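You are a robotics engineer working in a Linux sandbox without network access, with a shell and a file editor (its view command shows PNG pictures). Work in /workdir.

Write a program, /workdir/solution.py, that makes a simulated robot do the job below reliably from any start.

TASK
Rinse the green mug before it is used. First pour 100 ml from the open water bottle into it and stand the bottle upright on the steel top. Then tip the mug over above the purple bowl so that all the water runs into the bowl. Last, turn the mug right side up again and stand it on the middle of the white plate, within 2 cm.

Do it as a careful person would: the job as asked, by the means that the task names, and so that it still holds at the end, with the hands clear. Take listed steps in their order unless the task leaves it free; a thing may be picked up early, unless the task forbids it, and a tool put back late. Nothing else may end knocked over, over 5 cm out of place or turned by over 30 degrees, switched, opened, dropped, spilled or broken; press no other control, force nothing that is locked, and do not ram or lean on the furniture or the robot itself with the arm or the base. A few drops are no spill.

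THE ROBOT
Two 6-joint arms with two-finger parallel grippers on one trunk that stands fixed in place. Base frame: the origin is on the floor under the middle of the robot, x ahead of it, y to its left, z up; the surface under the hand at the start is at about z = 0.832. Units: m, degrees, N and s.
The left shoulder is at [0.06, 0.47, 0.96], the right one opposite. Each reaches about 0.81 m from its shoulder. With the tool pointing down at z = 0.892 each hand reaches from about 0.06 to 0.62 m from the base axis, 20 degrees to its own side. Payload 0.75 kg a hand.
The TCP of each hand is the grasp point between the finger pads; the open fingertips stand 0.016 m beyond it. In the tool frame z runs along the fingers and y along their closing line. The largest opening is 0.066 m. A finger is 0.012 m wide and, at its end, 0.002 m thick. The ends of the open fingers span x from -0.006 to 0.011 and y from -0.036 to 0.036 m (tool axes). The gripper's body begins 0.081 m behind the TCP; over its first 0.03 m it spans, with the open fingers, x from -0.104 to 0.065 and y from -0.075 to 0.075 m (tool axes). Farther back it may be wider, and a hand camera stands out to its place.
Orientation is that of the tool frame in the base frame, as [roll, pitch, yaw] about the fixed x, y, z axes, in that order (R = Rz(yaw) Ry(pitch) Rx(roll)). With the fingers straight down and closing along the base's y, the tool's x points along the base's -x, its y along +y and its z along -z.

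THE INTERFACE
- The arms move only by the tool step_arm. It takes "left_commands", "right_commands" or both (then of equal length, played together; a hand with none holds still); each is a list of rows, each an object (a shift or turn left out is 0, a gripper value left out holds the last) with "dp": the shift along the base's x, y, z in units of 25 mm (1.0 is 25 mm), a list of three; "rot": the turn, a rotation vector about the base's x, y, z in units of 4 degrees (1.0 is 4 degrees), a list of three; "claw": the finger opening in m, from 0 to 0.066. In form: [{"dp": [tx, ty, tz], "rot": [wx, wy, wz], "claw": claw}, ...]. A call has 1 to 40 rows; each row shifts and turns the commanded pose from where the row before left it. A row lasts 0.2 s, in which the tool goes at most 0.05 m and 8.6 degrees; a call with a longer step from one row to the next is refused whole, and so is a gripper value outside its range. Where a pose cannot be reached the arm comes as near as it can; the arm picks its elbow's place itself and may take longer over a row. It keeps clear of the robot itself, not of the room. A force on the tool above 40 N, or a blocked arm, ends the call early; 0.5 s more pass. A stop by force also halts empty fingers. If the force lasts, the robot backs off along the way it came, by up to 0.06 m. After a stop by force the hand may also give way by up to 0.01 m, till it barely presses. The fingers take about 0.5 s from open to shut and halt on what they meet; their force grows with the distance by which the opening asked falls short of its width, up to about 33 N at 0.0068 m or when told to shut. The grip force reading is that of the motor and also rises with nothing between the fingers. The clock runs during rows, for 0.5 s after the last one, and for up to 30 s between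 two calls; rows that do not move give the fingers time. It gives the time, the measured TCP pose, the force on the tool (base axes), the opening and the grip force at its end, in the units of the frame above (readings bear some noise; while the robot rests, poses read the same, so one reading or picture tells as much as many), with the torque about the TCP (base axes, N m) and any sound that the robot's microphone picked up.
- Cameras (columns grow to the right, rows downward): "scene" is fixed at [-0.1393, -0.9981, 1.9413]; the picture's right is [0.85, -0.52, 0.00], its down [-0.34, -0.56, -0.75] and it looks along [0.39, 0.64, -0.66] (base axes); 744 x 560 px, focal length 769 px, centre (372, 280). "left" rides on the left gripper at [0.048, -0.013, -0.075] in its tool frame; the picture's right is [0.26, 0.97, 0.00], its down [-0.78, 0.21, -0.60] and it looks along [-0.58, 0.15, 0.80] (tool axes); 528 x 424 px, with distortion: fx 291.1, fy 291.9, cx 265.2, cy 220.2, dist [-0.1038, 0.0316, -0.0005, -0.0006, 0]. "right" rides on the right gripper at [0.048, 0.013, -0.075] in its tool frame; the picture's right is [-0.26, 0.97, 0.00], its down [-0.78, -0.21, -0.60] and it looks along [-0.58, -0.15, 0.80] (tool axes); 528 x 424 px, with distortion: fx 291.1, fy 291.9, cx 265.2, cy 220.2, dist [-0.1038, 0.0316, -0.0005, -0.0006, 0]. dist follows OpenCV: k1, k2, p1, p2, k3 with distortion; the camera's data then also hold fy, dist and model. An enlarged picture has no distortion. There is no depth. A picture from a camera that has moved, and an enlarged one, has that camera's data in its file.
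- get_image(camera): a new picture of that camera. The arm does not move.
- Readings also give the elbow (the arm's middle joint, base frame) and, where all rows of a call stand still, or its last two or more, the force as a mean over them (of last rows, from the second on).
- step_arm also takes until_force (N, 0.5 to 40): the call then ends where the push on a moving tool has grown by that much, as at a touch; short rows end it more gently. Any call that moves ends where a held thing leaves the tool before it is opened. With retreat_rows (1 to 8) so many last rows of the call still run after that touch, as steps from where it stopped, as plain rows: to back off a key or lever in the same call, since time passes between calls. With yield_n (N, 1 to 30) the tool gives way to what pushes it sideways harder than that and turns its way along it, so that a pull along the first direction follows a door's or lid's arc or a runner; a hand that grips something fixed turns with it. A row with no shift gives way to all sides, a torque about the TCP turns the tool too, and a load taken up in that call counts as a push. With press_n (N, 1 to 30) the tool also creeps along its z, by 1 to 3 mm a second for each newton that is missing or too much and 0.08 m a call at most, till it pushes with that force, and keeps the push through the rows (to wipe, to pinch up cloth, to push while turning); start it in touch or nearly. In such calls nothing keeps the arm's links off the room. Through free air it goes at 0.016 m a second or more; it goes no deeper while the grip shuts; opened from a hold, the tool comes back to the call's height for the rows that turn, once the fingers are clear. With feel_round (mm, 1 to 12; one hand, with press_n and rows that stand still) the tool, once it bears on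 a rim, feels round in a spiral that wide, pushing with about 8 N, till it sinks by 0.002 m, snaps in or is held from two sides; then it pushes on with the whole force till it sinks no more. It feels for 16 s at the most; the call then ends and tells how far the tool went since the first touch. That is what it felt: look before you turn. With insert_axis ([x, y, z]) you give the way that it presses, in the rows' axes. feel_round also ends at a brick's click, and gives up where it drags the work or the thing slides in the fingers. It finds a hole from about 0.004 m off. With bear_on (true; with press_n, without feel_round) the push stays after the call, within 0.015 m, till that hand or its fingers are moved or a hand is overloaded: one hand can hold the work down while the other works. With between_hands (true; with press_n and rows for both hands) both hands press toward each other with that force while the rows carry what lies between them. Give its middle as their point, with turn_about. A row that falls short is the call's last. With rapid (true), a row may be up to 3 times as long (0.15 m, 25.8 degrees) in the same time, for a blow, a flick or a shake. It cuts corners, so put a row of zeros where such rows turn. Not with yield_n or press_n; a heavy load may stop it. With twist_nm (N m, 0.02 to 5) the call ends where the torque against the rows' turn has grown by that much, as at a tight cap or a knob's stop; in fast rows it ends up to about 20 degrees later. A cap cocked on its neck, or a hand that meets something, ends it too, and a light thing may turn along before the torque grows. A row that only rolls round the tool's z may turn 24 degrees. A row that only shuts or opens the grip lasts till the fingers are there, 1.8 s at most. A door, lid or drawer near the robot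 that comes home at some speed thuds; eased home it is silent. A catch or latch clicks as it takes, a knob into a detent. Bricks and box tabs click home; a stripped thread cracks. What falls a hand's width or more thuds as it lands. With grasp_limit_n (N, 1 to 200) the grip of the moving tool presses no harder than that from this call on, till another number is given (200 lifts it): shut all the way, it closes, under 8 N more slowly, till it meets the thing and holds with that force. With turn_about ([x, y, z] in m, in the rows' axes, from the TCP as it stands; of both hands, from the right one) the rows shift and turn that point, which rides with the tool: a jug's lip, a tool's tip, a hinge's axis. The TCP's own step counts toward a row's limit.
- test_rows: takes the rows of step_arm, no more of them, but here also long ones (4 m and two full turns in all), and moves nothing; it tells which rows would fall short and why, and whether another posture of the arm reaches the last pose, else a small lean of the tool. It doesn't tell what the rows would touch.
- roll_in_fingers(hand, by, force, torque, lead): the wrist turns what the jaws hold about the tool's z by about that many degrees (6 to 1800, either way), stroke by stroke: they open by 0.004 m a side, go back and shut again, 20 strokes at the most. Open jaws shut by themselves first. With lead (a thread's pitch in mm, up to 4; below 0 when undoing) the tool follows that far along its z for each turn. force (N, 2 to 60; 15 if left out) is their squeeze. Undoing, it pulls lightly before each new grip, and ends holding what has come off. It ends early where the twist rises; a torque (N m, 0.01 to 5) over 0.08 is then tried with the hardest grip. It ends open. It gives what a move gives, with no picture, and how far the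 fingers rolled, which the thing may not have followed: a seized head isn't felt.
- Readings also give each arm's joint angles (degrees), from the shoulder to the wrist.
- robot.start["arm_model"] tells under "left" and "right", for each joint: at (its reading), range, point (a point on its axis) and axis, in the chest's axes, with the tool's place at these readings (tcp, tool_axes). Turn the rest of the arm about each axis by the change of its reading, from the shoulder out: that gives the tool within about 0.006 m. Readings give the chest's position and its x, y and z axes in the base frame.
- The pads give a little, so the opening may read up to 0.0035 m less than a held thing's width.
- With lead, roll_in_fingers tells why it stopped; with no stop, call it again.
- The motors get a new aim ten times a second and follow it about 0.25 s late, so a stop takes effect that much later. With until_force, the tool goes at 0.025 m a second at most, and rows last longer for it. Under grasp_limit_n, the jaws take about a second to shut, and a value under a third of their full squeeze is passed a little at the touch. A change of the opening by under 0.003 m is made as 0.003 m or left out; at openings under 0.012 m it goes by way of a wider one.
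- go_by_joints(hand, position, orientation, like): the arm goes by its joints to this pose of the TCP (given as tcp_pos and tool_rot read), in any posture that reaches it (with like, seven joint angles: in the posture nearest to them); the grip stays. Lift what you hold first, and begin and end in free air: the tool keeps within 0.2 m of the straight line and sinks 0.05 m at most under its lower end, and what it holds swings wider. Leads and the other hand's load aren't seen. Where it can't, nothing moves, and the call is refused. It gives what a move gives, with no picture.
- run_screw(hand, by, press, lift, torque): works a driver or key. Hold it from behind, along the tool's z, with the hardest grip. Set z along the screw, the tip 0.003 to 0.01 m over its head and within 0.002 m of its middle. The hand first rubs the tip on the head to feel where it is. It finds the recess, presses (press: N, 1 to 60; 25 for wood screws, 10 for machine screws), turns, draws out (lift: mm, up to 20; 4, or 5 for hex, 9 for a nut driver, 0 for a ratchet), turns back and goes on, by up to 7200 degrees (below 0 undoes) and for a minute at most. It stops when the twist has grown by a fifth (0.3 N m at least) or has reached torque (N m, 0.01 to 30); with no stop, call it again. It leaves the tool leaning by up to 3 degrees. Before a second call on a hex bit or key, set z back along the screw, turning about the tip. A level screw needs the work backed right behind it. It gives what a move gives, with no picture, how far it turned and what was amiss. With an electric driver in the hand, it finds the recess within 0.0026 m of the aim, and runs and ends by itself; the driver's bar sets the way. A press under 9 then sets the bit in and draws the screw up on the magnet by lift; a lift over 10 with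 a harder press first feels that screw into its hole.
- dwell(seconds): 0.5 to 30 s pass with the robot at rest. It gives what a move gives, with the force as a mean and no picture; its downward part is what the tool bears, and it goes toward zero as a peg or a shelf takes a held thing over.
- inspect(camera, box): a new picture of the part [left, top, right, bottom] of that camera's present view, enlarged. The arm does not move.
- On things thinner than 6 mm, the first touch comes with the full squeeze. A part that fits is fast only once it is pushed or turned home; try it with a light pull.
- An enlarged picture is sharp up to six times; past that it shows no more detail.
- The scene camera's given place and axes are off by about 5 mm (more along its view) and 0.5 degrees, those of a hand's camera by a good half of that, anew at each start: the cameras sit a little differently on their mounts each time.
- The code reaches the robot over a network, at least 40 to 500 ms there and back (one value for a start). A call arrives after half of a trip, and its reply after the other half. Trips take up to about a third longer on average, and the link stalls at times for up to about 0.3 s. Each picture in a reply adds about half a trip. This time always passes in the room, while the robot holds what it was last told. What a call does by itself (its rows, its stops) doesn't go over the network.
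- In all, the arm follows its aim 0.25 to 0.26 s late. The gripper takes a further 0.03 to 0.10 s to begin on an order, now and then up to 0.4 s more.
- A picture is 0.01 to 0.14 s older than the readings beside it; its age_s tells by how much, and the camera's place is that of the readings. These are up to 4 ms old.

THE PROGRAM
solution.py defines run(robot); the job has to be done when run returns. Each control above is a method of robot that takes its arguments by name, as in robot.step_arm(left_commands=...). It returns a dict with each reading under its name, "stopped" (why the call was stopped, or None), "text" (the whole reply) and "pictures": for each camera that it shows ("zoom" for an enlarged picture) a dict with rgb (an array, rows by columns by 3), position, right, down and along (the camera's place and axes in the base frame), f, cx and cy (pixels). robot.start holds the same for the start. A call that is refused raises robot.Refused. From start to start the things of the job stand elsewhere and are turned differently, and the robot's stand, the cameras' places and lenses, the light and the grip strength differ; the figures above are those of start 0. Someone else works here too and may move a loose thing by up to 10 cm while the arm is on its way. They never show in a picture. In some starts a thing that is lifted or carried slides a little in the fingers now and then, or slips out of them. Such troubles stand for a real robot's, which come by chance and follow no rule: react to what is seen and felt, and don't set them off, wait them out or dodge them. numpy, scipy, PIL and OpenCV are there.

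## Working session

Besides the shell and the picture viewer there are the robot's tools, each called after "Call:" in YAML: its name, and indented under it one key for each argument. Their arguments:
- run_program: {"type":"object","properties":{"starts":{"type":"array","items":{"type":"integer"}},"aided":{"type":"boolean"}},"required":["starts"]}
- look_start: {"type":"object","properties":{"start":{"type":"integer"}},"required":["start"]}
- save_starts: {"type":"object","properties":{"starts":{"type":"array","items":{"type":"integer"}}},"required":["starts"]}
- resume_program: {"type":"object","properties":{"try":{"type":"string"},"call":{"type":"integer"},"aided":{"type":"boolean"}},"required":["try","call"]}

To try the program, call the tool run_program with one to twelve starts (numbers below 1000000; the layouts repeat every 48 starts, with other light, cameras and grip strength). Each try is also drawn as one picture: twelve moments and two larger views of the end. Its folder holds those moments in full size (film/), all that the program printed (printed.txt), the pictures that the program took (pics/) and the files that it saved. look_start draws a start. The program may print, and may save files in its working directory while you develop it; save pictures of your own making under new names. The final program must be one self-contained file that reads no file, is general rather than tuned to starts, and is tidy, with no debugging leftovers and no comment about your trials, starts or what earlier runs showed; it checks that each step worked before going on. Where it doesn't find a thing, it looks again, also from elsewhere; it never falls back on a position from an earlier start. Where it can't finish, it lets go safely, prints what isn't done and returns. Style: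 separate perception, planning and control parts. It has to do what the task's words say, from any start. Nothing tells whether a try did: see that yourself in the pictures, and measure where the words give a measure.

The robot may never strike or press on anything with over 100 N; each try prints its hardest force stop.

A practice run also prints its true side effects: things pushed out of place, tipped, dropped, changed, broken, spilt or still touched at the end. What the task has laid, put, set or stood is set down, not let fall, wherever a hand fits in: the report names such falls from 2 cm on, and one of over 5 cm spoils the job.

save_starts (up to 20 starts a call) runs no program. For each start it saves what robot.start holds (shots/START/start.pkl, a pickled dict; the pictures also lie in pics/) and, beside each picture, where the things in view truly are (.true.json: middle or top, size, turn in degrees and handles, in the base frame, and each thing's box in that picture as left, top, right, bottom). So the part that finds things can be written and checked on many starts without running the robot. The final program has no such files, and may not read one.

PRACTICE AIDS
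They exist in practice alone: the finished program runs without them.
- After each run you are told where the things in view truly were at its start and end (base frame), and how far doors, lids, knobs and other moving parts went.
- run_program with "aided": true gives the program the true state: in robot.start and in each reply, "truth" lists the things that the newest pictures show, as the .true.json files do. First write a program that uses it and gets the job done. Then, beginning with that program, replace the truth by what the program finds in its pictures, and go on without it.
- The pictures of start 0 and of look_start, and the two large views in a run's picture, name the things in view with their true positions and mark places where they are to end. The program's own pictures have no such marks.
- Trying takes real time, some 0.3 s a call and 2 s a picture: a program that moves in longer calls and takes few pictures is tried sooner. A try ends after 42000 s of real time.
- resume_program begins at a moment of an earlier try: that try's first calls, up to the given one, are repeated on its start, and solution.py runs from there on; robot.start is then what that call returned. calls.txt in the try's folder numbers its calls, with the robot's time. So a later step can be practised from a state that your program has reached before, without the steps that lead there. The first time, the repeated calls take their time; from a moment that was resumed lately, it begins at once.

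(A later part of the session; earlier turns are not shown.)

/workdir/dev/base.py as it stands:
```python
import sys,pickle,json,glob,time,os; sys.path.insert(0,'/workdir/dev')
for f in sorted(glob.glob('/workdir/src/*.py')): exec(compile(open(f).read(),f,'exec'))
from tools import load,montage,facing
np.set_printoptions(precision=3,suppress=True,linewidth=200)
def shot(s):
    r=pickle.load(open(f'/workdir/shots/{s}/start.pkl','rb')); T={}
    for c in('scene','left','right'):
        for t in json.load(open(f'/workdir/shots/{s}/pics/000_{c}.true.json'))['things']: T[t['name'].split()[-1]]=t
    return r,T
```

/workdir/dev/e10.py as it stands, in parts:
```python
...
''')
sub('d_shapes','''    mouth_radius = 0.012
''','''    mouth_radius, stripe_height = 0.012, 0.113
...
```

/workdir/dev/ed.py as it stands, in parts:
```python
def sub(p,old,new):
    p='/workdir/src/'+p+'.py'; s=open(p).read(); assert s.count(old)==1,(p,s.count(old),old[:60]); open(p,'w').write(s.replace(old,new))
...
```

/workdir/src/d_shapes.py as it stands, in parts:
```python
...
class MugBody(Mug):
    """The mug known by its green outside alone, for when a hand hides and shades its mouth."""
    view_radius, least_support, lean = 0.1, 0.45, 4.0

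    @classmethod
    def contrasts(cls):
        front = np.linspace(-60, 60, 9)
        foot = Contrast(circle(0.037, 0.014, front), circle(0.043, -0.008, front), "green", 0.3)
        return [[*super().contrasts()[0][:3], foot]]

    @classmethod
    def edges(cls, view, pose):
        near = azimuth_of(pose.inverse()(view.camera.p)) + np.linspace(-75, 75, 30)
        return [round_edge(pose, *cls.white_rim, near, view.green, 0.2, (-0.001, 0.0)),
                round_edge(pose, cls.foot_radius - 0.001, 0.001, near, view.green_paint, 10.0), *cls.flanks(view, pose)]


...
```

```bash
cd /workdir; cat src/h_arm.py src/i_work.py
```

```text
# ======================================================================================
# Control: arms and cameras
# ======================================================================================

class Blocked(Trouble):
    """A move was stopped by a force or a lost hold."""


class Lost(Trouble):
    """A thing is not, or no longer, where it was expected."""


class Arm:
    """One arm. Its joints are soft and stick, so commands are made to lead the wanted pose."""
    MOST_LEAD = np.array([2.0, 3.8, 2.5, 3.0, 3.0, 3.0])           # degrees, joint by joint
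    OPEN = 0.066

    def __init__(self, robot, side):
        self.robot, self.side, self.linkage = robot, side, Linkage(side)
        self.lost_load = False
        self.read(robot.start)
        self.command, self.lead, self.direction = self.pose, np.zeros(6), np.zeros(6)
        self.home = self.joints - [25.0 * (side == "right"), 0.0, 0.0, 0.0, 0.0, 0.0]      # the right makes room
        self.camera = Camera(robot, self)

    def read(self, reply):
        reading = {key[len(self.side) + 1:]: value for key, value in reply.items() if key.startswith(self.side)}
        self.pose = Pose(Rotation.from_euler("xyz", reading["tool_rot"], degrees=True).as_matrix(), reading["tcp_pos"])
        self.width, self.force = reading["width"], np.array(reading["ft_force"])
        self.torque = np.array(reading["ft_torque"])  #DBG
        self.joints = self.nearest_posture(self.pose, np.delete(reading["joint angles"], 2))
        self.time = reply["time_s"]
        self.stopped = reply.get("stopped") or ("a row fell short" if "out of reach" in reply.get("text", "") else None)
        self.lost_load |= "left the tool" in (self.stopped or "")

    def nearest_posture(self, tool, near):
        options = [near + wrap(q - near) for q in self.linkage.postures(tool)]
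        return next((q for q in options if np.abs(q - near).max() < 8.0), near)

    def balls(self):
        return self.linkage.balls(self.joints)

    def stiction(self, q):
        """Degrees that each joint trails its command by, in the direction it last moved."""
        return np.array([0.15, 2.3 * max(self.linkage.lever(q), 0.25), 0.4, 0.2, 0.2, 0.2]) * self.direction

    def note_stop(self):
        """After a stop the robot's command is the measured pose, and the shoulder sags against its friction."""
        self.command, self.lead, self.direction = self.pose, np.zeros(6), np.eye(6)[1]

    def rest(self, seconds):
        self.read(self.robot.dwell(seconds=seconds))

    def send(self, commands):
        """Play commanded tool poses, one to a row."""
        for first in range(0, len(commands), 40):
            batch = commands[first:first + 40]
            rows = [{"dp": ((b.p - a.p) / 0.025).tolist(), "rot": (to_rotvec(b.R @ a.R.T) / 4.0).tolist()}
                    for a, b in zip([self.command] + batch, batch)]
            self.read(self.robot.step_arm(**{self.side + "_commands": rows}))
            if np.linalg.norm(self.force) > 27: print("    force", self.side, self.force, self.joints.round(), round(self.linkage.span_at(self.joints), 3), self.direction[1:3], self.time)  #DBG
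            if self.stopped:
                self.note_stop()
                return
            self.command = batch[-1]
        self.lead = self.nearest_posture(self.command, self.joints + self.lead) - self.joints
        if abs(self.lead[2]) > self.MOST_LEAD[2] or self.command.gap(self.pose)[0] > 0.07:
            print("@@ anchored", self.side, self.lead.round(1), self.command.gap(self.pose))  #DBG
            self.command, self.lead = self.pose, np.zeros(6)       # no sag is that large: the reckoning was off

    def leading(self, path):
        """Commanded tool poses that take the joints through these postures. In an outstretched arm,
        whichever of shoulder and elbow rests is eased towards the way of the other."""
        commands, before = [self.command], self.joints
        sag = np.clip(self.lead, -self.MOST_LEAD, self.MOST_LEAD) - self.stiction(before)
        for q in joint_line(self.joints, *in_stairs(self.linkage, self.joints, path), step=10.0):
            moving = np.abs(q - before) > 0.06
            self.direction, before = np.where(moving, np.sign(q - before), self.direction), np.where(moving, q, before)
            if moving[1] != moving[2] and self.linkage.span_at(q) > self.linkage.outstretched:
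                self.direction[1:3] = self.direction[1 if moving[1] else 2] * np.where(moving[1:3], 1.0, 0.7)
            commands.append(self.linkage.tool(q + sag + self.stiction(q)))
        return glide(*commands, step=0.045, turn=8.0)

    def trace(self, path):
        """Go through these closely spaced postures. An outstretched arm goes on after a stop if nothing
        presses on it from aside: along its length, the joints' friction alone can read as a large force."""
        for _ in range(4):
            self.send(self.leading(path))
            if not self.stopped:
                return
            print("@@ stop", self.side, self.stopped[:30], self.force, self.joints.round(), round(self.linkage.span_at(self.joints), 3), self.time)  #DBG
            if self.lost_load or self.linkage.span_at(self.joints) < 0.55 or np.linalg.norm(self.cross_force()) > 20.0:
                break
            remoteness = np.abs(np.array(path) - self.joints).sum(axis=1)
            path = path[np.flatnonzero(remoteness < remoteness.min() + 3.0)[-1]:]
        raise Blocked(f"the {self.side} arm was stopped: {self.stopped}")

    def cross_force(self):
        """The force on the tool without its part along the line from the shoulder."""
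        along = unit(self.linkage.chain(self.joints)[1] - self.linkage.shoulder)
        return self.force - (self.force @ along) * along

    def follow(self, tools):
        """Lead the tool through these closely spaced poses."""
        path = self.linkage.track(self.joints, tools)
        if path is None:
            raise Trouble(f"the {self.side} arm cannot follow its path")
        self.trace(path)

    def move(self, *tools, step=0.02, turn=6.0):
        self.follow(glide(self.pose, *tools, step=step, turn=turn))

    def retreat(self, tools):
        """Go through these poses for as far as the joints allow."""
        path = glide(self.pose, *tools, step=0.012)
        while path and self.linkage.track(self.joints, path) is None:
            path.pop()
        if path:
            self.follow(path)

    def settle(self, tool, within=0.002, tries=4):
        """Work off what the joints' friction has left of the way to this pose."""
        for _ in range(tries):
            distance, angle = self.pose.gap(tool)
            if distance < within and angle < 1.5:
                break
            self.move(tool, step=0.01)
        print("    settled", self.side, np.round((self.pose.p - tool.p) * 1e3, 1), round(self.pose.gap(tool)[1], 1), _, "lead", self.lead.round(1))  #DBG

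    def swing(self, route):
        """Go by the joints through these postures; a leg that is refused is gone in halves."""
        for goal in route:
            tool, start = self.linkage.tool(goal), self.joints
            try:
                self.read(self.robot.go_by_joints(hand=self.side, position=tool.p.tolist(), orientation=euler_of(tool.R),
                                                  like=np.insert(goal, 2, 0.0).tolist()))
            except self.robot.Refused as refusal:
                print("    refused", refusal)  #DBG
                if np.abs(goal - start).max() < 15.0:
                    raise Trouble(f"the {self.side} arm cannot swing there: {refusal}") from refusal
                self.swing([(start + goal) / 2, goal])
                continue
            self.direction = np.sign(np.round(goal - start))
            self.command, self.lead = tool, goal - self.joints
            if self.stopped:
                self.note_stop()
                raise Blocked(f"the {self.side} arm was stopped: {self.stopped}")

    def grip(self, width, force=200.0, rows=1):
        """Bring the fingers to this opening, in so many steps."""
        steps = [{"claw": float(np.clip(step, 0.0, self.OPEN))} for step in np.linspace(self.width, width, rows + 1)[1:]]
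        self.read(self.robot.step_arm(**{self.side + "_commands": steps + [{}, {}]}, grasp_limit_n=force))
        self.lost_load = False

    def lower_to_touch(self, goal):
        """Lower the tool by the shoulder until it is held up, which should be at about this pose.
        Tells whether it was. The force is compared with that on the first, free part of the way."""
        top, free = self.pose.p[2], []
        trace = []  #DBG
        for _ in range(35):
            wrist = self.linkage.chain(self.joints)[1]
            level = Pose(goal.R, wrist + self.linkage.HAND * goal.axis)
            self.move(self.linkage.hoisted(level, self.pose.p[2] - level.p[2] - (0.004 if free else 0.007)), step=0.005)
            height, force = self.pose.p[2] - goal.p[2], self.cross_force()[2]
            trace.append("%.0f/%.1f(%.0f)" % (height * 1e3, force, np.linalg.norm(self.force)))  #DBG
            if force > (np.median(free) + np.interp(height, [0.0, 0.025], [3.0, 6.0]) if free else 11.0):
                print("    touch", self.side, round((top - goal.p[2]) * 1e3), *trace, "end", ((self.pose.p - goal.p) * 1e3).round(1))  #DBG
                return True
            if height < -0.045:
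                break
            if self.pose.p[2] < top - 0.007:
                free.append(force)
        print("    touch none", *trace)  #DBG
        return False


class Camera:
    """The scene camera, or the camera on an arm's hand."""

    def __init__(self, robot, arm=None):
        self.robot, self.arm, self.name = robot, arm, arm.side if arm else "scene"
        self.first = View(robot.start["pictures"][self.name], arm.pose.inverse() if arm else Pose())
        self.mount_error = mount_error(self.first, arm.width) if arm else None
        self.blinds = []                         # hulls, in the tool frame, of what else blocks its sight

    def view(self, picture):
        if self.arm is None:
            return View(picture)
        tool, hulls = self.arm.pose, finger_hulls(self.arm.width) + self.blinds
        return View(picture, Pose(p=tool.R @ self.mount_error), [tool(hull) for hull in hulls])

    def look(self):
        return self.view(self.robot.get_image(camera=self.name)["pictures"][self.name])

    def look_closely(self, centre, radius):
        """An enlarged picture of the ball with this centre and radius."""
        local = self.arm.pose.inverse()(centre) if self.arm else centre
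        size = self.first.size
        half = np.clip(radius * self.first.pixels_per_metre(local), size[1] / 12, size[1] / 2) * size / size[1]
        middle = np.clip(self.first.project(local), half, size - half)
        box = np.concatenate([middle - half, middle + half]).round().astype(int).tolist()
        return self.view(self.robot.inspect(camera=self.name, box=box)["pictures"]["zoom"])

    def sight(self, shape, places, R=np.eye(3)):
        """The thing's pose as this camera sees it among these places, or None.

        The scene camera is too far off to tell heights; it takes that of the places."""
        leeway = (0.02, 4.0 if self.arm else shape.lean)
        view = self.look()
        guesses = [(refine(view, shape, guess, *leeway).support * (shape.radius > 0.03) - 0.1 * min(rank, 2), guess)
                   for rank, guess in enumerate(candidates(view, shape, places, R))]
        for merit, guess in sorted(guesses, key=lambda pair: -pair[0])[:3]:
            close = self.look_closely(guess(0.9 * shape.height * UP), shape.view_radius)
            fit = refine(close, shape, guess, *leeway)
            print("  sight", self.name, shape.name, [g is guess for _, g in guesses].index(True), round(guess.score, 2), round(merit, 2), "fit", fit.value.p, round(fit.value.tilt, 1), round(fit.support, 2), (fit.spread[:3].max() * 1e3).round(1))  #DBG
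            draw(close, shape.edges(close, fit.value), shape.name)  #DBG
            if fit.support > shape.least_support:
                return fit.value if self.arm else at_height(close, shape, fit.value, guess.p[2])
        return None

    def sight_near(self, shape, pose, reach):
        """Look for a thing around this pose; a hand's camera may also see it too high or too low."""
        spread = np.array([reach, reach, 0.03 if self.arm else 0.0])
        return self.sight(shape, pose.p + lattice(-spread, spread, shape.grid), pose.R)

    def looking_past(self, blinds):
        camera = copy(self)
        camera.blinds = blinds
        return camera


# ======================================================================================
# Control: the workplace
# ======================================================================================

class Workplace:
    """The arms, the scene camera, and where the things were last seen."""
    AREA = ([0.17, -0.58, TOP_Z], [0.88, 0.55, TOP_Z])
    LOOKOUTS = {Mug: (("left", 0.34, 0.27), ("left", 0.40, 0.05), ("left", 0.55, 0.25), ("right", 0.50, -0.10)),
                Plate: (("right", 0.42, -0.03), ("left", 0.42, 0.05)),
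                Bowl: (("left", 0.62, 0.22), ("left", 0.60, 0.05), ("right", 0.62, -0.05)),
                Bottle: (("right", 0.36, -0.30), ("right", 0.40, -0.15), ("right", 0.40, -0.42))}

    def __init__(self, robot):
        self.left, self.right = Arm(robot, "left"), Arm(robot, "right")
        self.scene = Camera(robot)
        self.things = {}
        self.plate_watched = False               # whether the right hand's camera is set on the plate

    def room(self, arm):
        return Room(dict(self.things), (self.right if arm is self.left else self.left).balls())

    def go_to(self, arm, posture):
        route = free_route(arm.linkage, self.room(arm), arm.joints, posture)
        if route is None:
            raise Trouble(f"the {arm.side} arm has no free way")
        if arm is self.right:
            self.plate_watched = False
        arm.swing(route)

    def go_home(self, arm):
        if np.abs(arm.joints - arm.home).max() > 3.0:
            self.go_to(arm, arm.home)

    def survey(self, needed):
        """Find the things that are still needed; the others only have to be kept clear of."""
        for shape in (Bottle, Mug, Plate, Bowl):
            if shape in needed:
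                self.find(shape)
            else:
                self.refresh(shape)
        self.find_lid()
        mug = self.things[Mug]
        on_plate = level_distance(mug.p, self.things[Plate].p) < 0.1
        self.things[Mug] = standing(mug.p, mug.yaw, TOP_Z + on_plate * Plate.well_height)
        self.go_home(self.right)

    def find(self, shape):
        """Search with the scene camera, then with the hands' cameras from high above."""
        places = lattice(*self.AREA, shape.grid)
        pose = self.scene.sight(shape, places)
        for side, x, y in self.LOOKOUTS[shape]:
            if pose is None:
                pose = self.look_out(getattr(self, side), shape, np.array([x, y, TOP_Z]), places)
        if pose is None:
            raise Trouble(f"the {shape.name} was not found")
        self.things[shape] = standing(pose.p)

    def look_out(self, arm, shape, target, places):
        try:
            self.go_to(arm, first_good(lookout_options(arm.linkage, self.room(arm), target), "look around"))
        except Trouble:
            return None
        pose = arm.camera.sight(shape, np.concatenate([places + rise * UP for rise in (-0.018, 0.0, 0.018)]))
        pose = levelled(pose, arm.pose.p) if pose else self.scene.sight(shape, places)
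        self.go_home(arm)
        return pose

    def find_lid(self):
        """The bottle's lid only has to be kept clear of; it may be missing or hidden."""
        view, places = self.scene.look(), lattice(*self.AREA, Lid.grid)
        ring = view.project(self.things[Bottle](Bottle.ring))
        found = candidates(view, Lid, places[np.linalg.norm(view.project(places) - ring, axis=1) > 22.0], least=0.55)
        if found:
            self.things[Lid] = found[0]

    def refresh(self, *shapes):
        """Note where these things are now, as far as the scene camera sees them. Tells whether it saw all."""
        sightings = {shape: self.scene.sight_near(shape, self.things[shape], 0.13) for shape in shapes}
        for shape, seen in sightings.items():
            if seen:
                self.things[shape] = standing(seen.p, self.things[shape].yaw, self.things[shape].p[2])
        return all(sightings.values())

    def watch_plate(self):
        """Bring the right hand's camera to where it sees the plate and what is held over it."""
        try:
            options = witness_options(self.right.linkage, self.room(self.right), self.things[Plate](0.065 * UP))
            self.go_to(self.right, first_good(options, "look at the plate"))
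            self.plate_watched = True
        except Trouble as trouble:
            print(f"The right hand cannot help: {trouble}")

    def cameras_on_plate(self):
        for _ in range(2):
            if self.plate_watched:
                yield self.right.camera
            yield self.scene
            self.watch_plate()

    def mug_from_plate(self, mug):
        """Where the mug, which is at about this pose, lies from the middle of the plate's foot.

        One camera has to see both, so that its errors cancel."""
        for camera in self.cameras_on_plate():
            plate = camera.sight_near(Plate, self.things[Plate], 0.15)
            seen = plate and camera.sight_near(MugBody, Pose(plate.R @ mug.R, mug.p), 0.08)
            if plate and camera is self.scene:
                plate = self.things[Plate] = standing(plate.p)
            if seen:
                return plate.inverse()(seen.p)
        raise Lost("the mug and the plate do not show together")
```

```bash
cd /workdir; cat src/j_hands.py
```

```text
# ======================================================================================
# Control: handling the mug and the bottle
# ======================================================================================

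class Hand:
    """An arm that takes one thing, carries it and sets it down."""
    shape = HELD_WIDTHS = SQUEEZE = None
    HOVER = 0.04                                 # height from which a load is felt down

    def __init__(self, work, arm):
        self.work, self.arm, self.camera, self.linkage = work, arm, arm.camera, arm.linkage
        self.in_hand = None                      # pose of the held thing in the tool frame
        self.as_gripped = None                   # the same when it was gripped
        self.taken_from = None                   # the thing's pose when it was gripped
        self.way_out = []                        # tool poses that lead from here to free air

    def room(self):
        return self.work.room(self.arm)

    def close_in(self, seen, approach, tolerances):
        """Go through the tool poses `approach(seen)`, looking and aiming anew at all but the last."""
        for stage, tolerance in enumerate(tolerances):
            for attempt in range(4):
                if stage or attempt:
                    tools = approach(seen)
                    self.way_out = tools[max(stage - 1, 0)::-1]
                    self.arm.move(tools[stage], step=0.012)
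                    self.arm.settle(tools[stage], within=0.6 * tolerance)
                now = self.sight(seen, stage)
                if now is None or now.gap(seen)[0] > (0.03 if stage else 0.06):
                    raise Lost(f"the {self.shape.name} is not where it was")
                seen = now
                print("  stage", stage, "off", (approach(seen)[stage].p - self.arm.pose.p) * 1e3, round(self.arm.pose.gap(approach(seen)[stage])[1], 1))  #DBG
                if self.arm.pose.gap(approach(seen)[stage])[0] < tolerance:
                    break
        tools = approach(seen)
        self.way_out = tools[-2::-1]
        self.arm.move(tools[-1], step=0.008)
        self.arm.settle(tools[-1], within=0.003, tries=2)
        return seen

    def grip(self, seen, in_hand):
        self.arm.grip(0.0, self.SQUEEZE)
        print("  gripped", self.arm.width)  #DBG
        self.in_hand, self.as_gripped, self.taken_from = in_hand, in_hand, seen
        track(self, "grip")  #DBG
        self.check_hold()

    def holds(self):
        return self.in_hand and not self.arm.lost_load and self.HELD_WIDTHS[0] < self.arm.width < self.HELD_WIDTHS[1]

    def check_hold(self):
        if not self.holds():
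            raise Lost(f"the {self.shape.name} is not in the fingers")

    def measure_hold(self):
        """See how the load sits in the fingers now. Gives how far it has slid since the last look."""
        self.check_hold()
        before, self.in_hand = self.in_hand, self.seen_hold() or self.in_hand
        return self.slide_since(before)

    def slide_since(self, in_hand):
        return self.in_hand.gap(in_hand)[0]

    def check_seat(self, most_slide):
        print("    slide", self.shape.name, round(self.slide_since(self.as_gripped) * 1e3, 1))  #DBG
        if self.slide_since(self.as_gripped) > most_slide:
            raise Lost(f"the {self.shape.name} has slid too far in the fingers")

    def lift(self, height):
        self.carry(self.tool_for((self.arm.pose @ self.in_hand).shifted(height * UP)), step=0.008)
        self.measure_hold()

    def carry(self, *tools, **pace):
        self.arm.move(*tools, **pace)
        track(self, "carry")  #DBG
        self.check_hold()

    def put_back(self):
        """Stand the load where it was taken, or beside what has been moved there."""
        self.work.refresh(Plate, Bowl)
        known = self.work.things[self.shape]
        others = self.room().without(self.shape, Plate if known.p[2] > TOP_Z else None)
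        shift = vacant_shift(others, known.p, self.shape.radius)
        pose = self.bring_back(shift)
        self.measure_hold()
        self.lower(pose)
        self.work.things[self.shape], self.taken_from = standing(known.p + shift, pose.yaw, known.p[2]), pose
        self.let_go()

    def hovering(self, pose):
        return self.linkage.hoisted(self.tool_for(pose), self.HOVER)

    def lower(self, pose):
        """Bring the load down onto its support, which it should meet at this pose."""
        self.arm.settle(self.hovering(pose), within=0.003, tries=2)
        track(self, "hover")  #DBG
        if not self.arm.lower_to_touch(self.tool_for(pose)):
            raise Trouble(f"the {self.shape.name} met no support")
        track(self, "down")  #DBG

    def let_go(self):
        """Open the fingers and take them out into free air."""
        way = self.way_off(self.arm.pose @ self.in_hand) if self.in_hand else self.way_out
        self.arm.grip(Arm.OPEN, rows=8 if self.arm.width < 0.02 else 1)
        self.in_hand, self.way_out = None, []
        self.arm.retreat(way)


class MugHand(Hand):
    shape, HELD_WIDTHS, SQUEEZE = Mug, (0.0015, 0.02), 200.0
    MOST_SLIDE = 0.02                            # of the mug's foot, before it is gripped anew

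    def __init__(self, work, arm):
        super().__init__(work, arm)
        self.error = np.zeros(3)                 # of the arm's readings, as last found at the mug
        self.drift = None                        # how the mug has shifted on being let go on the plate
        self.rim = None                          # how the rim showed on gripping
        self.tipping = None                      # the plan by which the mug is being turned over

    def way_off(self, mug):
        return way_off_mug(self.linkage, levelled(mug, mug.p), self.in_hand)

    def tool_for(self, mug):
        return holding(self.linkage, mug, self.in_hand.inverse())

    def sight(self, expected, stage):
        return self.camera.sight_near(Mug, expected, 0.035 if stage else 0.07)

    def find_handle(self):
        """Look down on the mug to learn how it is turned."""
        mug = self.work.things[Mug]
        self.work.go_to(self.arm, first_good(overhead_options(self.linkage, self.room()), "look at the mug"))
        body = self.sight(mug, 0)
        seen = body and handle_yaw(self.camera.look_closely(body(0.08 * UP), 0.085), body)
        if seen is None:
            raise Lost("the mug or its handle does not show")
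        self.work.things[Mug] = standing(mug.p, seen.yaw, mug.p[2])

    def take(self, posture, grasp):
        """Centre the open fingers over the mug's wall, lower them on either side of it and grip."""
        mug = self.work.things[Mug]
        self.work.go_to(self.arm, posture)
        seen = self.close_in(mug, lambda pose: mug_approach(self.linkage, pose, grasp), (0.06, 0.004))
        self.error = np.clip(seen.p - mug.p, -0.02, 0.02)
        self.arm.grip(0.02, rows=4)
        self.grip(seen, grasp.inverse())
        self.rim = gripped_rim(self.camera.look(), self.arm.pose, self.in_hand)
        print("@@ took", round(azimuth_of(grasp.p)), round(wrap(grasp.yaw - azimuth_of(grasp.p))), self.arm.width, (self.error * 1e3).round(), "lean", round(180 - self.arm.pose.tilt))  #DBG

    def seen_hold(self):
        slide = mug_slide(self.camera.look(), self.arm.pose, self.rim)
        return slide and slide @ self.as_gripped

    def hover_over(self, place):
        """Bring the mug over this place. Gives the pose at which it can be stood there."""
        options = set_down_options(self.linkage, self.room(), self.arm.joints, self.in_hand.inverse(), place, 0.06)
        way, yaw = first_good(options, "set the mug down", ample=0.8, least=-1.0)
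        self.carry(*way, step=0.015)
        return standing(place, yaw, place[2])

    def bring_back(self, shift):
        self.turn_back()
        self.measure_hold()
        return self.hover_over(self.taken_from.p + shift)

    def relocate(self):
        """Take the mug from above and stand it where it can be filled and taken up again."""
        things = self.work.things
        goal = first_good(filling_options(self.linkage, self.work.right.linkage, self.room()), "place the mug for filling")
        posture, grasp, lift = first_good(mug_move_options(self.linkage, self.room(), things[Mug], goal), "move the mug")
        print("@@ relocate", goal.p, lift)  #DBG
        on_plate, plate = goal.p[2] > TOP_Z, things[Plate]
        self.take(posture, grasp)
        self.lift(lift)
        self.work.refresh(Plate, Bowl)
        if on_plate:
            self.work.watch_plate()
        if level_distance(things[Plate].p, plate.p) > 0.02 or not on_plate and self.room().without(Mug).vacancy(goal.p) < 0.065:
            raise Lost("the place for filling has changed")
        target = goal.shifted(self.error)
        self.carry(*sweep(self.linkage, self.arm.pose, self.linkage.hoisted(self.tool_for(target), lift)))
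        if on_plate:
            self.lower_onto_plate(goal.shifted(-plate.p))
        else:
            self.measure_hold()
            self.lower(target)
            things[Mug] = goal
        self.let_go()
        print("@@ stood", brief(truth_of(self.arm.robot, camera="left").get("mug")), round(goal.yaw))  #DBG

    def turn_through(self, postures, pace):
        """Go through these postures, the mug's tilt changing by `pace` at each step."""
        self.arm.trace(joint_line(self.arm.joints, *postures, step=np.array([2.0, 1.5, 3.0, 6.0, pace, 7.0])))

    def turn_back(self):
        if self.tipping:
            nearest = np.argmin(np.abs(TIP_TILTS - (180.0 - self.arm.pose.tilt)))
            self.turn_through(self.tipping.back[nearest::-1], 5.1)
            self.tipping = None

    def tipping_plan(self, bowl):
        return plan_tipping(self.linkage, self.room().having(Bowl, bowl), self.in_hand.inverse())

    def locate_bowl(self):
        """Carry the mug to where the bowl shows beside it. Gives the bowl's pose in the arm's readings."""
        arm, work = self.arm, self.work
        work.refresh(Bowl)
        bowl = work.things[Bowl].shifted(self.error)
        options = tip_options(self.linkage, self.room().having(Bowl, bowl), [arm.pose], self.in_hand.inverse(), arm.joints)
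        self.carry(*first_good(options, "reach the bowl", least=-0.3)[1], step=0.015, turn=7.5)
        for _ in range(3):
            seen = self.camera.looking_past([self.in_hand(hull) for hull in MUG_HULLS]).sight_near(Bowl, bowl, 0.13)
            if seen is None and not work.refresh(Bowl):
                break
            before, bowl = bowl, levelled(seen, arm.pose.p) if seen else work.things[Bowl].shifted(self.error)
            print("@@ bowl", ((bowl.p - before.p) * 1e3).round(), seen and round(seen.tilt, 1), tip_error(self, bowl))  #DBG
            if level_distance(bowl.p, before.p) < 0.05:
                return bowl
            self.carry(bowl_overlook(self.linkage, self.tipping_plan(bowl)), step=0.015)
        raise Lost("the bowl does not show where it was")

    def empty(self):
        """Take the mug and hold it over the bowl, mouth down, until it has drained."""
        arm, things = self.arm, self.work.things
        self.work.refresh(Mug, Bowl)
        self.take(*first_good(rinse_options(self.linkage, self.room(), things[Mug]), "take the mug", ample=0.5, least=0.05))
        self.lift(0.04)
        self.check_seat(self.MOST_SLIDE)
        bowl, noted = self.locate_bowl(), things[Bowl]
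        self.measure_hold()
        self.check_seat(self.MOST_SLIDE)
        self.tipping = self.tipping_plan(bowl)
        if self.tipping.off > MOST_OFF:
            raise Trouble("the bowl is out of reach")
        self.turn_through(self.tipping.forth[LEANING:BRIMMING], 3.4)
        print("@@ brim", round(self.tipping.off, 3), (arm.joints - self.tipping.forth[BRIMMING - 1]).round(1), tip_error(self, bowl))  #DBG
        self.work.refresh(Bowl)
        if self.measure_hold() > 0.012 or level_distance(things[Bowl].p, noted.p) > 0.04:
            raise Lost("the mug has slid or the bowl was moved")
        self.turn_through(self.tipping.forth[BRIMMING:], 1.5)
        arm.rest(1.5)
        print("@@ tipped", (arm.joints - self.tipping.forth[-1]).round(1), tip_error(self, bowl))  #DBG
        self.measure_hold()
        if (arm.pose @ self.in_hand).tilt < 120.0:
            raise Trouble("the mug did not turn far enough")

    def stand_on_plate(self):
        """Turn the mug upright, stand it on the plate's middle, let go and see where it stands."""
        things = self.work.things
        self.turn_back()
        if self.in_hand is None:
            self.take(*first_good(mug_take_options(self.linkage, self.room(), things[Mug]), "take the mug", least=0.05))
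            self.lift(0.06)
        self.work.refresh(Plate)
        self.work.watch_plate()
        self.measure_hold()
        yaw = self.hover_over(things[Plate](Plate.well_height * UP) + self.error).yaw
        drift = self.drift
        if drift is None:                        # a leaning mug slides a little towards the shoulder as it is let go
            drift = -0.0004 * (self.arm.pose @ self.in_hand).tilt * heading(bearing(self.linkage, things[Plate].p))
        spot = standing(-Mug.middle * heading(yaw) - drift, yaw, Plate.well_height)
        self.lower_onto_plate(spot)
        self.let_go()
        axis = self.work.mug_from_plate(things[Mug])
        self.drift = (drift + np.clip(axis - spot.p, -0.012, 0.012)) / 2
        miss = max(np.hypot(*point[:2]) for point in (axis, axis + 2 * Mug.middle * heading(yaw)))
        print("@@ off", round(miss * 1e3, 1), "drift rad/tan", ((axis - spot.p) @ rot_z(bearing(self.linkage, things[Mug].p)) * 1e3).round(1), "axis", (axis * 1e3).round(), round(yaw))  #DBG
        if miss > 0.0165:
            raise Trouble(f"the mug stands {miss * 1000:.0f} mm off the plate's middle")

    def lower_onto_plate(self, spot):
        """Aim and lower the mug until it is seen to stand at this pose from the plate's foot."""
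        arm, things, touching = self.arm, self.work.things, False
        for attempt in range(8):
            self.measure_hold()
            mug = arm.pose @ self.in_hand
            guess = mug.shifted(-self.error)
            seen = self.work.mug_from_plate(guess.shifted(touching * (TOP_Z + spot.p[2] - guess.p[2]) * UP))
            goal, miss = spot.shifted(mug.p - seen), seen - spot.p - Mug.foot_radius * np.radians(mug.tilt) * UP
            print("  over plate", (miss * 1e3).round(1))  #DBG
            if touching and np.hypot(*miss[:2]) < 0.004 + 0.0006 * attempt and miss[2] < 0.014:
                break
            hover = self.hovering(goal)
            self.carry(self.linkage.hoisted(arm.pose, max(hover.p[2] - arm.pose.p[2], 0.0)), hover, step=0.012)
            arm.settle(hover, tries=3)
            touching = np.hypot(*miss[:2]) < 0.022
            if touching:
                self.lower(goal)
        else:
            raise Trouble("the mug does not come to its place on the plate")
        things[Mug] = spot.shifted(things[Plate].p)


class BottleHand(Hand):
    shape, HELD_WIDTHS, SQUEEZE = Bottle, (0.05, 0.0645), 11.0

    def __init__(self, work, arm):
        super().__init__(work, arm)
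        self.label = None                        # how the label showed on gripping
        self.trail = []                          # poses through which the bottle was carried since

    def way_off(self, bottle):
        return way_off_bottle(bottle, self.in_hand)

    def tool_for(self, bottle):
        return bottle @ self.in_hand.inverse()

    def sight(self, expected, stage):
        view = self.camera.look_closely(expected(Bottle.ring), 0.04 if stage else 0.085)
        return bottle_from_aside(view, expected, 0.03 if stage else 0.07)

    def take(self):
        """Centre the open fingers over the neck, slide them down the shoulder, grip and lift."""
        posture, azimuth = first_good(bottle_options(self.linkage, self.room()), "take the bottle")
        self.work.go_to(self.arm, posture)
        seen = self.close_in(self.work.things[Bottle], lambda pose: bottle_approach(pose, azimuth), (0.06, 0.012, 0.0025))
        seen = standing(seen.p, azimuth, seen.p[2])
        self.grip(seen, self.arm.pose.inverse() @ seen)
        self.label, self.trail = self.label_now(), []
        self.lift(BOTTLE_LIFT)

    def carry(self, *tools, **pace):
        self.trail += [tool @ self.in_hand for tool in tools]
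        super().carry(*tools, **pace)

    def bring_back(self, shift):
        """Retrace the trail, up to a shift at its start. Gives the pose at which to stand the bottle."""
        remoteness = [np.dot(pose.gap(self.arm.pose @ self.in_hand), [1.0, 0.002]) for pose in self.trail]
        for leg in self.trail[int(np.argmin(remoteness)):0:-1], [self.trail[0].shifted(shift)]:
            self.measure_hold()
            if leg:
                self.arm.move(*map(self.tool_for, leg))
        return self.taken_from.shifted(shift)

    def put_back(self):
        super().put_back()
        self.trail = []

    def label_now(self):
        return label_pattern(self.camera.look(), self.arm.pose @ self.as_gripped)

    def seen_hold(self):
        drop = label_drop(self.label, self.label_now())
        return None if drop is None else self.as_gripped @ Pose(p=-drop * UP)

    def stand(self):
        """Stand the bottle on the top and see that it is upright. One that fell there is taken again."""
        if self.trail:
            if self.in_hand is None:
                self.take()
            self.put_back()
            if self.sight(Pose(p=self.taken_from.p), 0) is None:
                raise Lost("the bottle does not show upright")
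        self.work.go_home(self.arm)
```

```bash
cd /workdir; cat src/k_pour.py src/l_job.py; cat dev/dbg.py dev/build.py dev/t15.py
```

```text
# ======================================================================================
# Control: pouring
# ======================================================================================

class Pouring:
    """The right hand tilts the bottle while the left hand's camera watches its mouth and the water."""
    TARGET, ENOUGH, FIRST_POUR = 100.0, 97.0, 90.0                # ml
    DRY_TILT = 45.0                              # nothing runs out up to here

    def __init__(self, work, hand, millilitres):
        self.work, self.hand, self.arm, self.camera = work, hand, hand.arm, work.left.camera
        self.millilitres = millilitres
        self.aim = work.things[Mug]              # the mug's place as the right arm reads it
        self.mug = self.camera.sight_near(Mug, Pose(p=self.aim.p), 0.06)
        if self.mug is None:
            raise Lost("the mug is not where it was")
        self.plan = first_good(pour_options(hand.linkage, hand.room(), [self.arm.pose], self.arm.joints), "pour")[1]
        self.tilt, self.gauge = 0.0, None

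    def run(self):
        self.lead_up()
        tilt, rate = self.DRY_TILT + 4.0, None
        for _ in range(12):
            tilt, rate = self.top_up(tilt, rate) if rate else self.pour(tilt)
            if self.millilitres >= self.ENOUGH:
                return
            if rate is None or self.has_slid():
                self.take_aim()
        raise Trouble("the water does not run")

    def has_slid(self):
        return self.hand.measure_hold() > 0.006

    def tool_at(self, tilt):
        lip_height = np.interp(tilt, POUR_TILTS, self.plan.lip_heights)
        return pour_pose(self.aim, self.plan.ahead, tilt, lip_height) @ self.hand.in_hand.inverse()

    def look(self):
        """A picture of the mug and the bottle's mouth, if the mug still stands where it did."""
        view = self.camera.look_closely(self.mug(0.105 * UP), 0.068)
        fit = refine(view, Mug, self.mug, 0.003, 0.3)
        if fit.support < 0.45 or fit.value.gap(self.mug)[0] > 0.004:
            raise Lost("the mug was moved")
        return view

    def expected_bottle(self):
        """The bottle's pose as the left camera should see it."""
        return self.mug @ Pose(p=-self.aim.p) @ self.arm.pose @ self.hand.in_hand

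    def aim_by(self, bottle):
        """Correct the aim by where the left camera sees the bottle. Gives the size of the correction."""
        miss = self.mug.R.T @ (bottle(Bottle.ring) - self.expected_bottle()(Bottle.ring))
        print("  aim", round(self.tilt, 1), miss * 1e3)  #DBG
        self.aim = self.aim.shifted(-miss)
        return np.linalg.norm(miss)

    def lead_up(self):
        """Bring the bottle, tilted but not running, to where its mouth is seen over the mug."""
        self.hand.carry(self.tool_at(0.0), step=0.015)
        self.look()
        self.hand.measure_hold()
        self.hand.carry(*map(self.tool_at, (10.0, 20.0, 30.0, 40.0, self.DRY_TILT)), step=0.015, turn=4.0)
        self.tilt = self.DRY_TILT
        self.take_aim()
        self.hand.trail += [self.tool_at(tilt) @ self.hand.in_hand for tilt in POUR_TILTS[POUR_TILTS > self.DRY_TILT]]
        self.gauge = WaterGauge(self.look(), self.mug)

    def take_aim(self):
        """Search for the bottle's mouth while nothing runs, and bring it to its place."""
        self.hand.measure_hold()
        self.hand.check_seat(0.02 if self.millilitres < 60.0 else 0.033)
        for _ in range(4):
            self.arm.settle(self.tool_at(self.tilt), within=0.004)
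            bottle = self.camera.sight_near(Bottle, self.expected_bottle(), 0.06)
            if bottle is None:
                raise Lost("the bottle's mouth does not show")
            if self.aim_by(bottle) < 0.005:
                break

    def tilt_to(self, tilt):
        self.tilt = tilt
        self.arm.move(self.tool_at(tilt), step=0.02, turn=8.0)
        self.hand.check_hold()

    def pour(self, tilt):
        """Tilt on as long as the flow is too thin, and stop it just short of the target.

        Gives the last tilt and the flow at that tilt; no flow if the bottle slid in the fingers."""
        readings, rate, slid = [], 0.0, False
        caution = np.interp(self.millilitres, [20.0, 70.0], [1.0, 0.4])
        try:
            while tilt < POUR_TILTS[-1]:
                before = self.arm.time
                self.tilt_to(tilt)
                view = self.look()
                fit = refine(view, Bottle, self.expected_bottle(), 0.004, 3.0)
                slid = (fit.support < 0.55 or self.aim_by(fit.value) > 0.005) and self.has_slid()
                if slid:
                    break
                held = self.gauge.millilitres(view)
                print("  pour", self.arm.time, round(tilt, 1), held and round(held, 1), round(self.gauge.step, 3), round(fit.support, 2), round(rate, 1))  #DBG
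                if held is None and not readings:
                    tilt += caution * np.interp(tilt, [70.0, 82.0], [2.5, 1.3])
                    continue
                if held is None:
                    break
                readings = (readings or [(before - 1.0, self.millilitres)]) + [(self.arm.time, held)]
                rate, held = trend(readings)
                cycle = self.arm.time - before
                if held + rate * 1.1 * cycle >= self.FIRST_POUR:
                    break
                if rate < np.clip((self.TARGET - held) / 5.0, 3.0, 8.0):
                    tilt += np.interp(tilt, [70.0, 85.0], [1.4, 0.6])
        finally:
            self.tilt_to(max(self.tilt - 14.0, self.DRY_TILT))
        self.measure()
        return (tilt - 3.0, None) if slid else (tilt, max(rate, 2.0))

    def top_up(self, tilt, rate):
        """Let the water run for as long as the missing amount takes."""
        before, resting = self.millilitres, self.tool_at(self.tilt)
        seconds = min((self.TARGET - before) / rate, 5.0)
        running = self.tool_at(min(tilt, POUR_TILTS[-1]))
        self.arm.follow(glide(self.arm.pose, running, turn=4.0) + [running] * int(seconds / 0.2) + glide(running, resting, turn=8.0))
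        self.measure()
        flow = (self.millilitres - before) / seconds
        return (tilt + 1.0, rate) if flow < 0.6 * rate else (tilt, flow)

    def measure(self):
        """Read the gauge once the water is calm."""
        self.arm.rest(2.5)
        self.millilitres = self.gauge.millilitres(self.look()) or self.millilitres
        print("@@ measured", round(self.millilitres, 1), round(self.gauge.step, 3), round(self.gauge.level * 1e3, 2))  #DBG


def trend(readings, span=3.5):
    """Slope and last value of a line through the newest of these (time, value) readings."""
    times, values = np.array(readings).T
    newest = np.arange(len(times)) >= min(np.searchsorted(times, times[-1] - span), len(times) - 3)
    slope, last = np.polyfit(times[newest] - times[-1], values[newest], 1)
    return max(float(slope), 0.0), float(last)


# ======================================================================================
# Control: the job
# ======================================================================================

Step = namedtuple("Step", "name action needed")


class Job:
    ATTEMPTS = 5

    def __init__(self, robot):
        self.work = Workplace(robot)
        self.mug, self.bottle = MugHand(self.work, self.work.left), BottleHand(self.work, self.work.right)
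        self.troubles = (Trouble, robot.Refused, ValueError, ArithmeticError, cv2.error)
        self.millilitres = 0.0
        self.steps = [Step("pour 100 ml into the mug", self.fill, (Bottle, Mug, Bowl, Plate)),
                      Step("stand the bottle on the top", self.bottle.stand, (Bottle, Mug, Bowl, Plate)),
                      Step("empty the mug into the bowl", self.mug.empty, (Mug, Bowl, Plate)),
                      Step("stand the mug on the plate", self.mug.stand_on_plate, (Mug, Plate))]

    def run(self):
        """Do the steps in their order; after trouble, put things down, look anew and try again."""
        failures, looked = 0, False
        while self.steps and failures < self.ATTEMPTS:
            step = self.steps[0]
            looked = looked or self.attempt("look around", partial(self.look_around, step.needed))
            if looked and self.attempt(step.name, step.action):
                self.steps.pop(0)
                failures = 0
            else:
                failures, looked = failures + 1, False
                self.withdraw()
        self.withdraw()
        print("Not done: " + "; ".join(step.name for step in self.steps) if self.steps else "The job is done.")

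    def attempt(self, name, action):
        """Tells whether the action went through."""
        try:
            action()
        except self.troubles as trouble:
            print(f"Trouble while trying to {name}: {trouble}")
            if not isinstance(trouble, Trouble): print(__import__("traceback").format_exc())  #DBG
            return False
        return True

    def look_around(self, needed):
        self.work.survey(needed)
        self.mug.find_handle()

    def withdraw(self):
        """Put down what the hands hold and take them clear of the things."""
        self.attempt("turn the hand back", self.mug.turn_back)
        for hand in (self.bottle, self.mug):
            for _ in range(3):
                if hand.holds():
                    self.attempt(f"put the {hand.shape.name} down", hand.put_back)
            self.attempt("let go", hand.let_go)
            self.attempt("withdraw", partial(self.work.go_home, hand.arm))

    def fill(self):
        if self.millilitres >= Pouring.ENOUGH:
            return
        work, left = self.work, self.work.left
        if filling_ease(left.linkage, work.right.linkage, work.room(left), work.things[Mug]) < 0.6:
            self.mug.relocate()
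        work.go_to(left, first_good(watch_options(left.linkage, work.room(left)), "watch the mug"))
        work.refresh(Mug, Plate, Bowl)
        self.bottle.take()
        pouring = Pouring(work, self.bottle, self.millilitres)
        try:
            pouring.run()
        finally:
            self.millilitres = pouring.millilitres


def run(robot):
    Job(robot).run()
np.set_printoptions(precision=4,suppress=True,linewidth=200)
_N=[0]
def draw(view,edges,tag):
    im=np.ascontiguousarray(view.rgb[:,:,::-1].astype(np.uint8))
    im[view.free<.5]//=2
    for e in edges:
        ok=np.broadcast_to(e.in_sight,len(e.points))
        for u,k in zip(view.project(e.points),ok):
            if k and np.abs(u).max()<3000: cv2.circle(im,(int(u[0]*8-4),int(u[1]*8-4)),6,(0,0,255),-1,cv2.LINE_AA,3)
    _N[0]+=1; cv2.imwrite('d%03d_%s.jpg'%(_N[0],tag),im)
def truth_of(robot,*names,camera='scene'):
    T={t['name'].split()[-1]:t for t in robot.get_image(camera=camera).get('truth',[])}
    for n in names: print('   TRUTH',{k:v for k,v in T.get(n,{}).items() if k not in('box',)})
    return T
import builtins
_log=open('log.txt','w')
def print(*a):
    s=' '.join(map(str,a)); _log.write(s+'\n'); _log.flush()
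    if s.startswith('@@') or not s.startswith((' ','mount')): builtins.print(s)

def brief(t): return t and (t['centre'],t.get('tilt'))

def track(hand,tag):
    if 'truth' not in hand.arm.robot.start or hand.in_hand is None: return
    t=truth_of(hand.arm.robot,camera=hand.arm.side).get(hand.shape.name)
    if t is None: return print('    track',tag,'unseen')
    P=hand.arm.pose@hand.in_hand; c=P([0.019,0,0.0475] if hand.shape is Mug else [0,0,0.1065])
    print('    track',hand.shape.name,tag,round(hand.arm.time),'err',((np.array(t['centre'])-c)*1e3).round(0),'tilt',t.get('tilt',0),round(P.tilt),'at',t['centre'],'w',hand.arm.width)
def tip_error(hand,bowl):
    T=truth_of(hand.arm.robot,camera='left'); T.update(truth_of(hand.arm.robot))
    if 'mug' not in T or 'bowl' not in T: return ''
    c=(hand.arm.pose@hand.in_hand)([0.019,0,0.0475]); e=(np.array(T['mug']['centre'])-T['bowl']['centre'])-(c-bowl([0,0,.0475]))
    return 'err rad/tan/z',(e@rot_z(bearing(hand.linkage,bowl.p))*1e3).round().tolist(),T['mug'].get('tilt'),'lever',round(hand.linkage.lever(hand.arm.joints),3)
def torques(arm,reply=None):
    L=arm.linkage; q=arm.joints; T=L.tool(q); out=[]
    for j in range(6):
        d=np.zeros(6); d[j]=0.01; U=L.tool(q+d); h=np.radians(0.01)
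        out.append((arm.force@(U.p-T.p)+arm.torque@np.radians(to_rotvec(U.R@T.R.T)))/h)
    return np.array(out)
import sys,glob
final='--final' in sys.argv; extra=[a for a in sys.argv[1:] if a!='--final']
text=''.join(open(f).read() for f in sorted(glob.glob('/workdir/src/*.py')))
if final: text=''.join(l for l in text.splitlines(True) if '#DBG' not in l)
else: text+='\n\n'+open('/workdir/dev/dbg.py').read()
for f in extra: text+='\n\n'+open(f).read()
open('/workdir/solution.py','w').write(text); compile(text,'solution.py','exec'); print(len(text.splitlines()),'lines')
exec(open('/workdir/dev/base.py').read())
import builtins
def print(*a): pass
P=builtins.print
END={'066_start0':((.365,-.134),-161,(.37,-.137)),'066_start14':((.405,-.033),-167,(.413,-.035)),'066_start21':((.459,-.028),-105,(.462,-.029)),'066_start28':((.315,.083),-176,(.321,.078)),'066_start9':((.367,-.117),-163,(.37,-.113))}
for run,(m,yaw,pl) in END.items():
    Z=sorted(glob.glob(f'runs/{run}/pics/*_zoom.png'))[-2:]; vp,vm=(View(load(z)) for z in Z)
    true=np.array([*m,0])-.019*heading(yaw)-[*pl,-.007]; out=[]
    g=candidates(vp,Bowl if 0 else Plate,standing(pl).p+lattice([-.05,-.05,-.03],[.05,.05,.03],Plate.grid))[0]; plate=refine(vp,Plate,g,.02,4.).value
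    for dr in (0,.0003,.0006):
        MugBody.radius=.039+dr; MugBody.foot_radius=.037+dr; MugBody.white_rim=(.0376+dr,.0935)
        g=candidates(vm,MugBody,plate(true)+lattice([-.02,-.02,-.03],[.02,.02,.03],Mug.grid),plate.R)[0]; f=refine(vm,MugBody,g,.02,4.)
        out+=[((plate.inverse()(f.value.p)-true)@rot_z(azimuth_of(plate.p-vm.camera.p))*1e3).round(1),round(f.support,2)]
    P(run,*out)
```

```bash
cd /workdir; cat dev/ed.py dev/t3.py dev/res.py; python3 - <<'E'
import sys; sys.path.insert(0,'dev'); from ed import *
sub('d_shapes','''    view_radius, least_support, lean = 0.1, 0.45, 4.0
''','''    view_radius, least_support, lean = 0.1, 0.45, 4.0
    radius, foot_radius, white_rim = 0.0395, 0.0375, (0.0381, 0.0935)      # from afar, blur widens the green
''')
sub('j_hands','''        if miss > 0.0165:
''','''        self.placings += 1
        if miss > np.interp(self.placings, [1, 4], [0.015, 0.018]):
''')
sub('j_hands','''        self.rim = None  ''','''        self.placings = 0                        # how often it has been stood on the plate's middle
        self.rim = None  ''')
E
python3 dev/build.py; (time timeout 560 python3 dev/t3.py 'range(0,48,4)') 2>&1 | tail -30
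```

```text
def sub(p,old,new):
    p='/workdir/src/'+p+'.py'; s=open(p).read(); assert s.count(old)==1,(p,s.count(old),old[:60]); open(p,'w').write(s.replace(old,new))
def between(p,a,b,new):
    p='/workdir/src/'+p+'.py'; s=open(p).read(); i=s.index(a); j=s.index(b,i) if b else len(s); open(p,'w').write(s[:i]+new+s[j:])
exec(open('/workdir/dev/base.py').read())
import builtins
L=Linkage('left');R=Linkage('right'); log=[]
def fg(o,w,ample=.95):
    n=0; best=(-1,None); t=time.time()
    for x in o:
        n+=1; best=max(best,x,key=lambda p:p[0])
        if best[0]>=ample: break
    log.append('%s %.2f/%d'%(w,best[0],n)); return best[1]
def things_of(s):
    r,T=shot(s); th={Mug:standing(np.array(T['mug']['centre'])+[0,.019,0],-90),Bowl:standing(T['bowl']['centre']),Plate:standing(T['plate']['centre']),Bottle:standing(T['bottle']['centre'])}
    if 'lid' in T: th[Lid]=standing(T['lid']['centre'])
    return th
def gs(g): return '%d/%d'%(azimuth_of(g.p),wrap(g.yaw-azimuth_of(g.p)))
if __name__=='__main__':
  for s in eval(sys.argv[1]):
    t=time.time(); th=things_of(s); HOME=np.array([35.1,24.5,33,0,123,60.1]); room=Room(th,R.balls(HOME)); log.clear()
    g=fg(filling_options(L,R,room),'place')
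    if g is None: print(s,log); continue
    mv=fg(mug_move_options(L,room,th[Mug],g),'move'); th[Mug]=g; room=Room(th,R.balls(HOME))
    w=fg(watch_options(L,room),'watch'); b=fg(bottle_options(R,Room(th,L.balls(w))),'bot'); p=fg(pour_options(R,Room(th,L.balls(w))),'pour'); ri=fg(rinse_options(L,room,g),'rinse',.5); x=''
    if ri:
        ap=mug_approach(L,g,ri[1]); _,way=fg(tip_options(L,room,ap,ri[1],ri[0]),'tip',.6); q=try_path(L,room.without(Mug),ap+way,ri[0]).postures[-1]
        q=plan_tipping(L,room,ri[1]).back[0]; room=Room(th,R.balls(fg(witness_options(R,Room(th,L.balls(q)),th[Plate](.065*UP)),'wit')))
        sd=fg(set_down_options(L,room,q,ri[1],th[Plate](.009*UP),.06),'set'); x=sd and 'lean %d'%(180-sd[0][-1].tilt)
    print(s,g.p,round(level_distance(g.p,L.shoulder),2),mv and (gs(mv[1]),mv[2]),ri and gs(ri[1]),x,*[l for l in log if float(l.split()[1].split('/')[0])<.95],'%.0fs'%(time.time()-t))
class Resumed:
    def __init__(s,robot):
        s._r=robot; s.start=dict(robot.dwell(seconds=0.5)); s.start['pictures']={}
        for c in('scene','left','right'):
            r=robot.get_image(camera=c); s.start['pictures'][c]=r['pictures'][c]
            if 'truth' in r: s.start['truth']=r['truth']
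    def __getattr__(s,k): return getattr(s._r,k)
2248 lines
0 [0.281 0.113 0.832] 0.42 ('-68/-96', 0.065) -81/96 lean 17 set 0.75/7 2s
4 [ 0.407 -0.006  0.839] 0.59 ('-81/96', 0.065) -81/96 lean 0 place 0.80/6 4s
8 [0.317 0.161 0.832] 0.4 ('-81/96', 0.065) -81/96 lean 1 place 0.84/9 9s
12 [ 0.319 -0.075  0.832] 0.6 ('-81/96', 0.065) -81/96 lean 0 place 0.82/10 10s
16 [0.29  0.183 0.832] 0.37 ('-81/96', 0.065) -81/96 lean 0 place 0.81/10 bot 0.81/3 6s
20 [0.416 0.06  0.839] 0.54 ('-81/96', 0.065) -81/96 lean 0 place 0.80/3 5s
24 [0.319 0.144 0.832] 0.42 ('-81/96', 0.065) -81/96 lean 7 place 0.86/10 rinse 0.71/1 tip 0.71/1 4s
28 [0.535 0.031 0.832] 0.65 ('-103/-96', 0.065) -81/96 lean 0 place 0.92/10 move 0.92/20 rinse 0.86/1 11s
32 [0.428 0.044 0.839] 0.56 ('-81/96', 0.065) -81/96 lean 0 place 0.80/6 4s
36 [0.276 0.15  0.832] 0.39 ('-81/96', 0.065) -81/96 lean 2 1s
40 [0.286 0.174 0.832] 0.37 ('-81/96', 0.065) -81/96 lean 0 place 0.83/9 7s
44 [0.402 0.024 0.839] 0.56 ('-81/96', 0.065) -81/96 lean 0 place 0.80/3 6s

real	1m10.772s
user	1m10.599s
sys	0m0.088s
```

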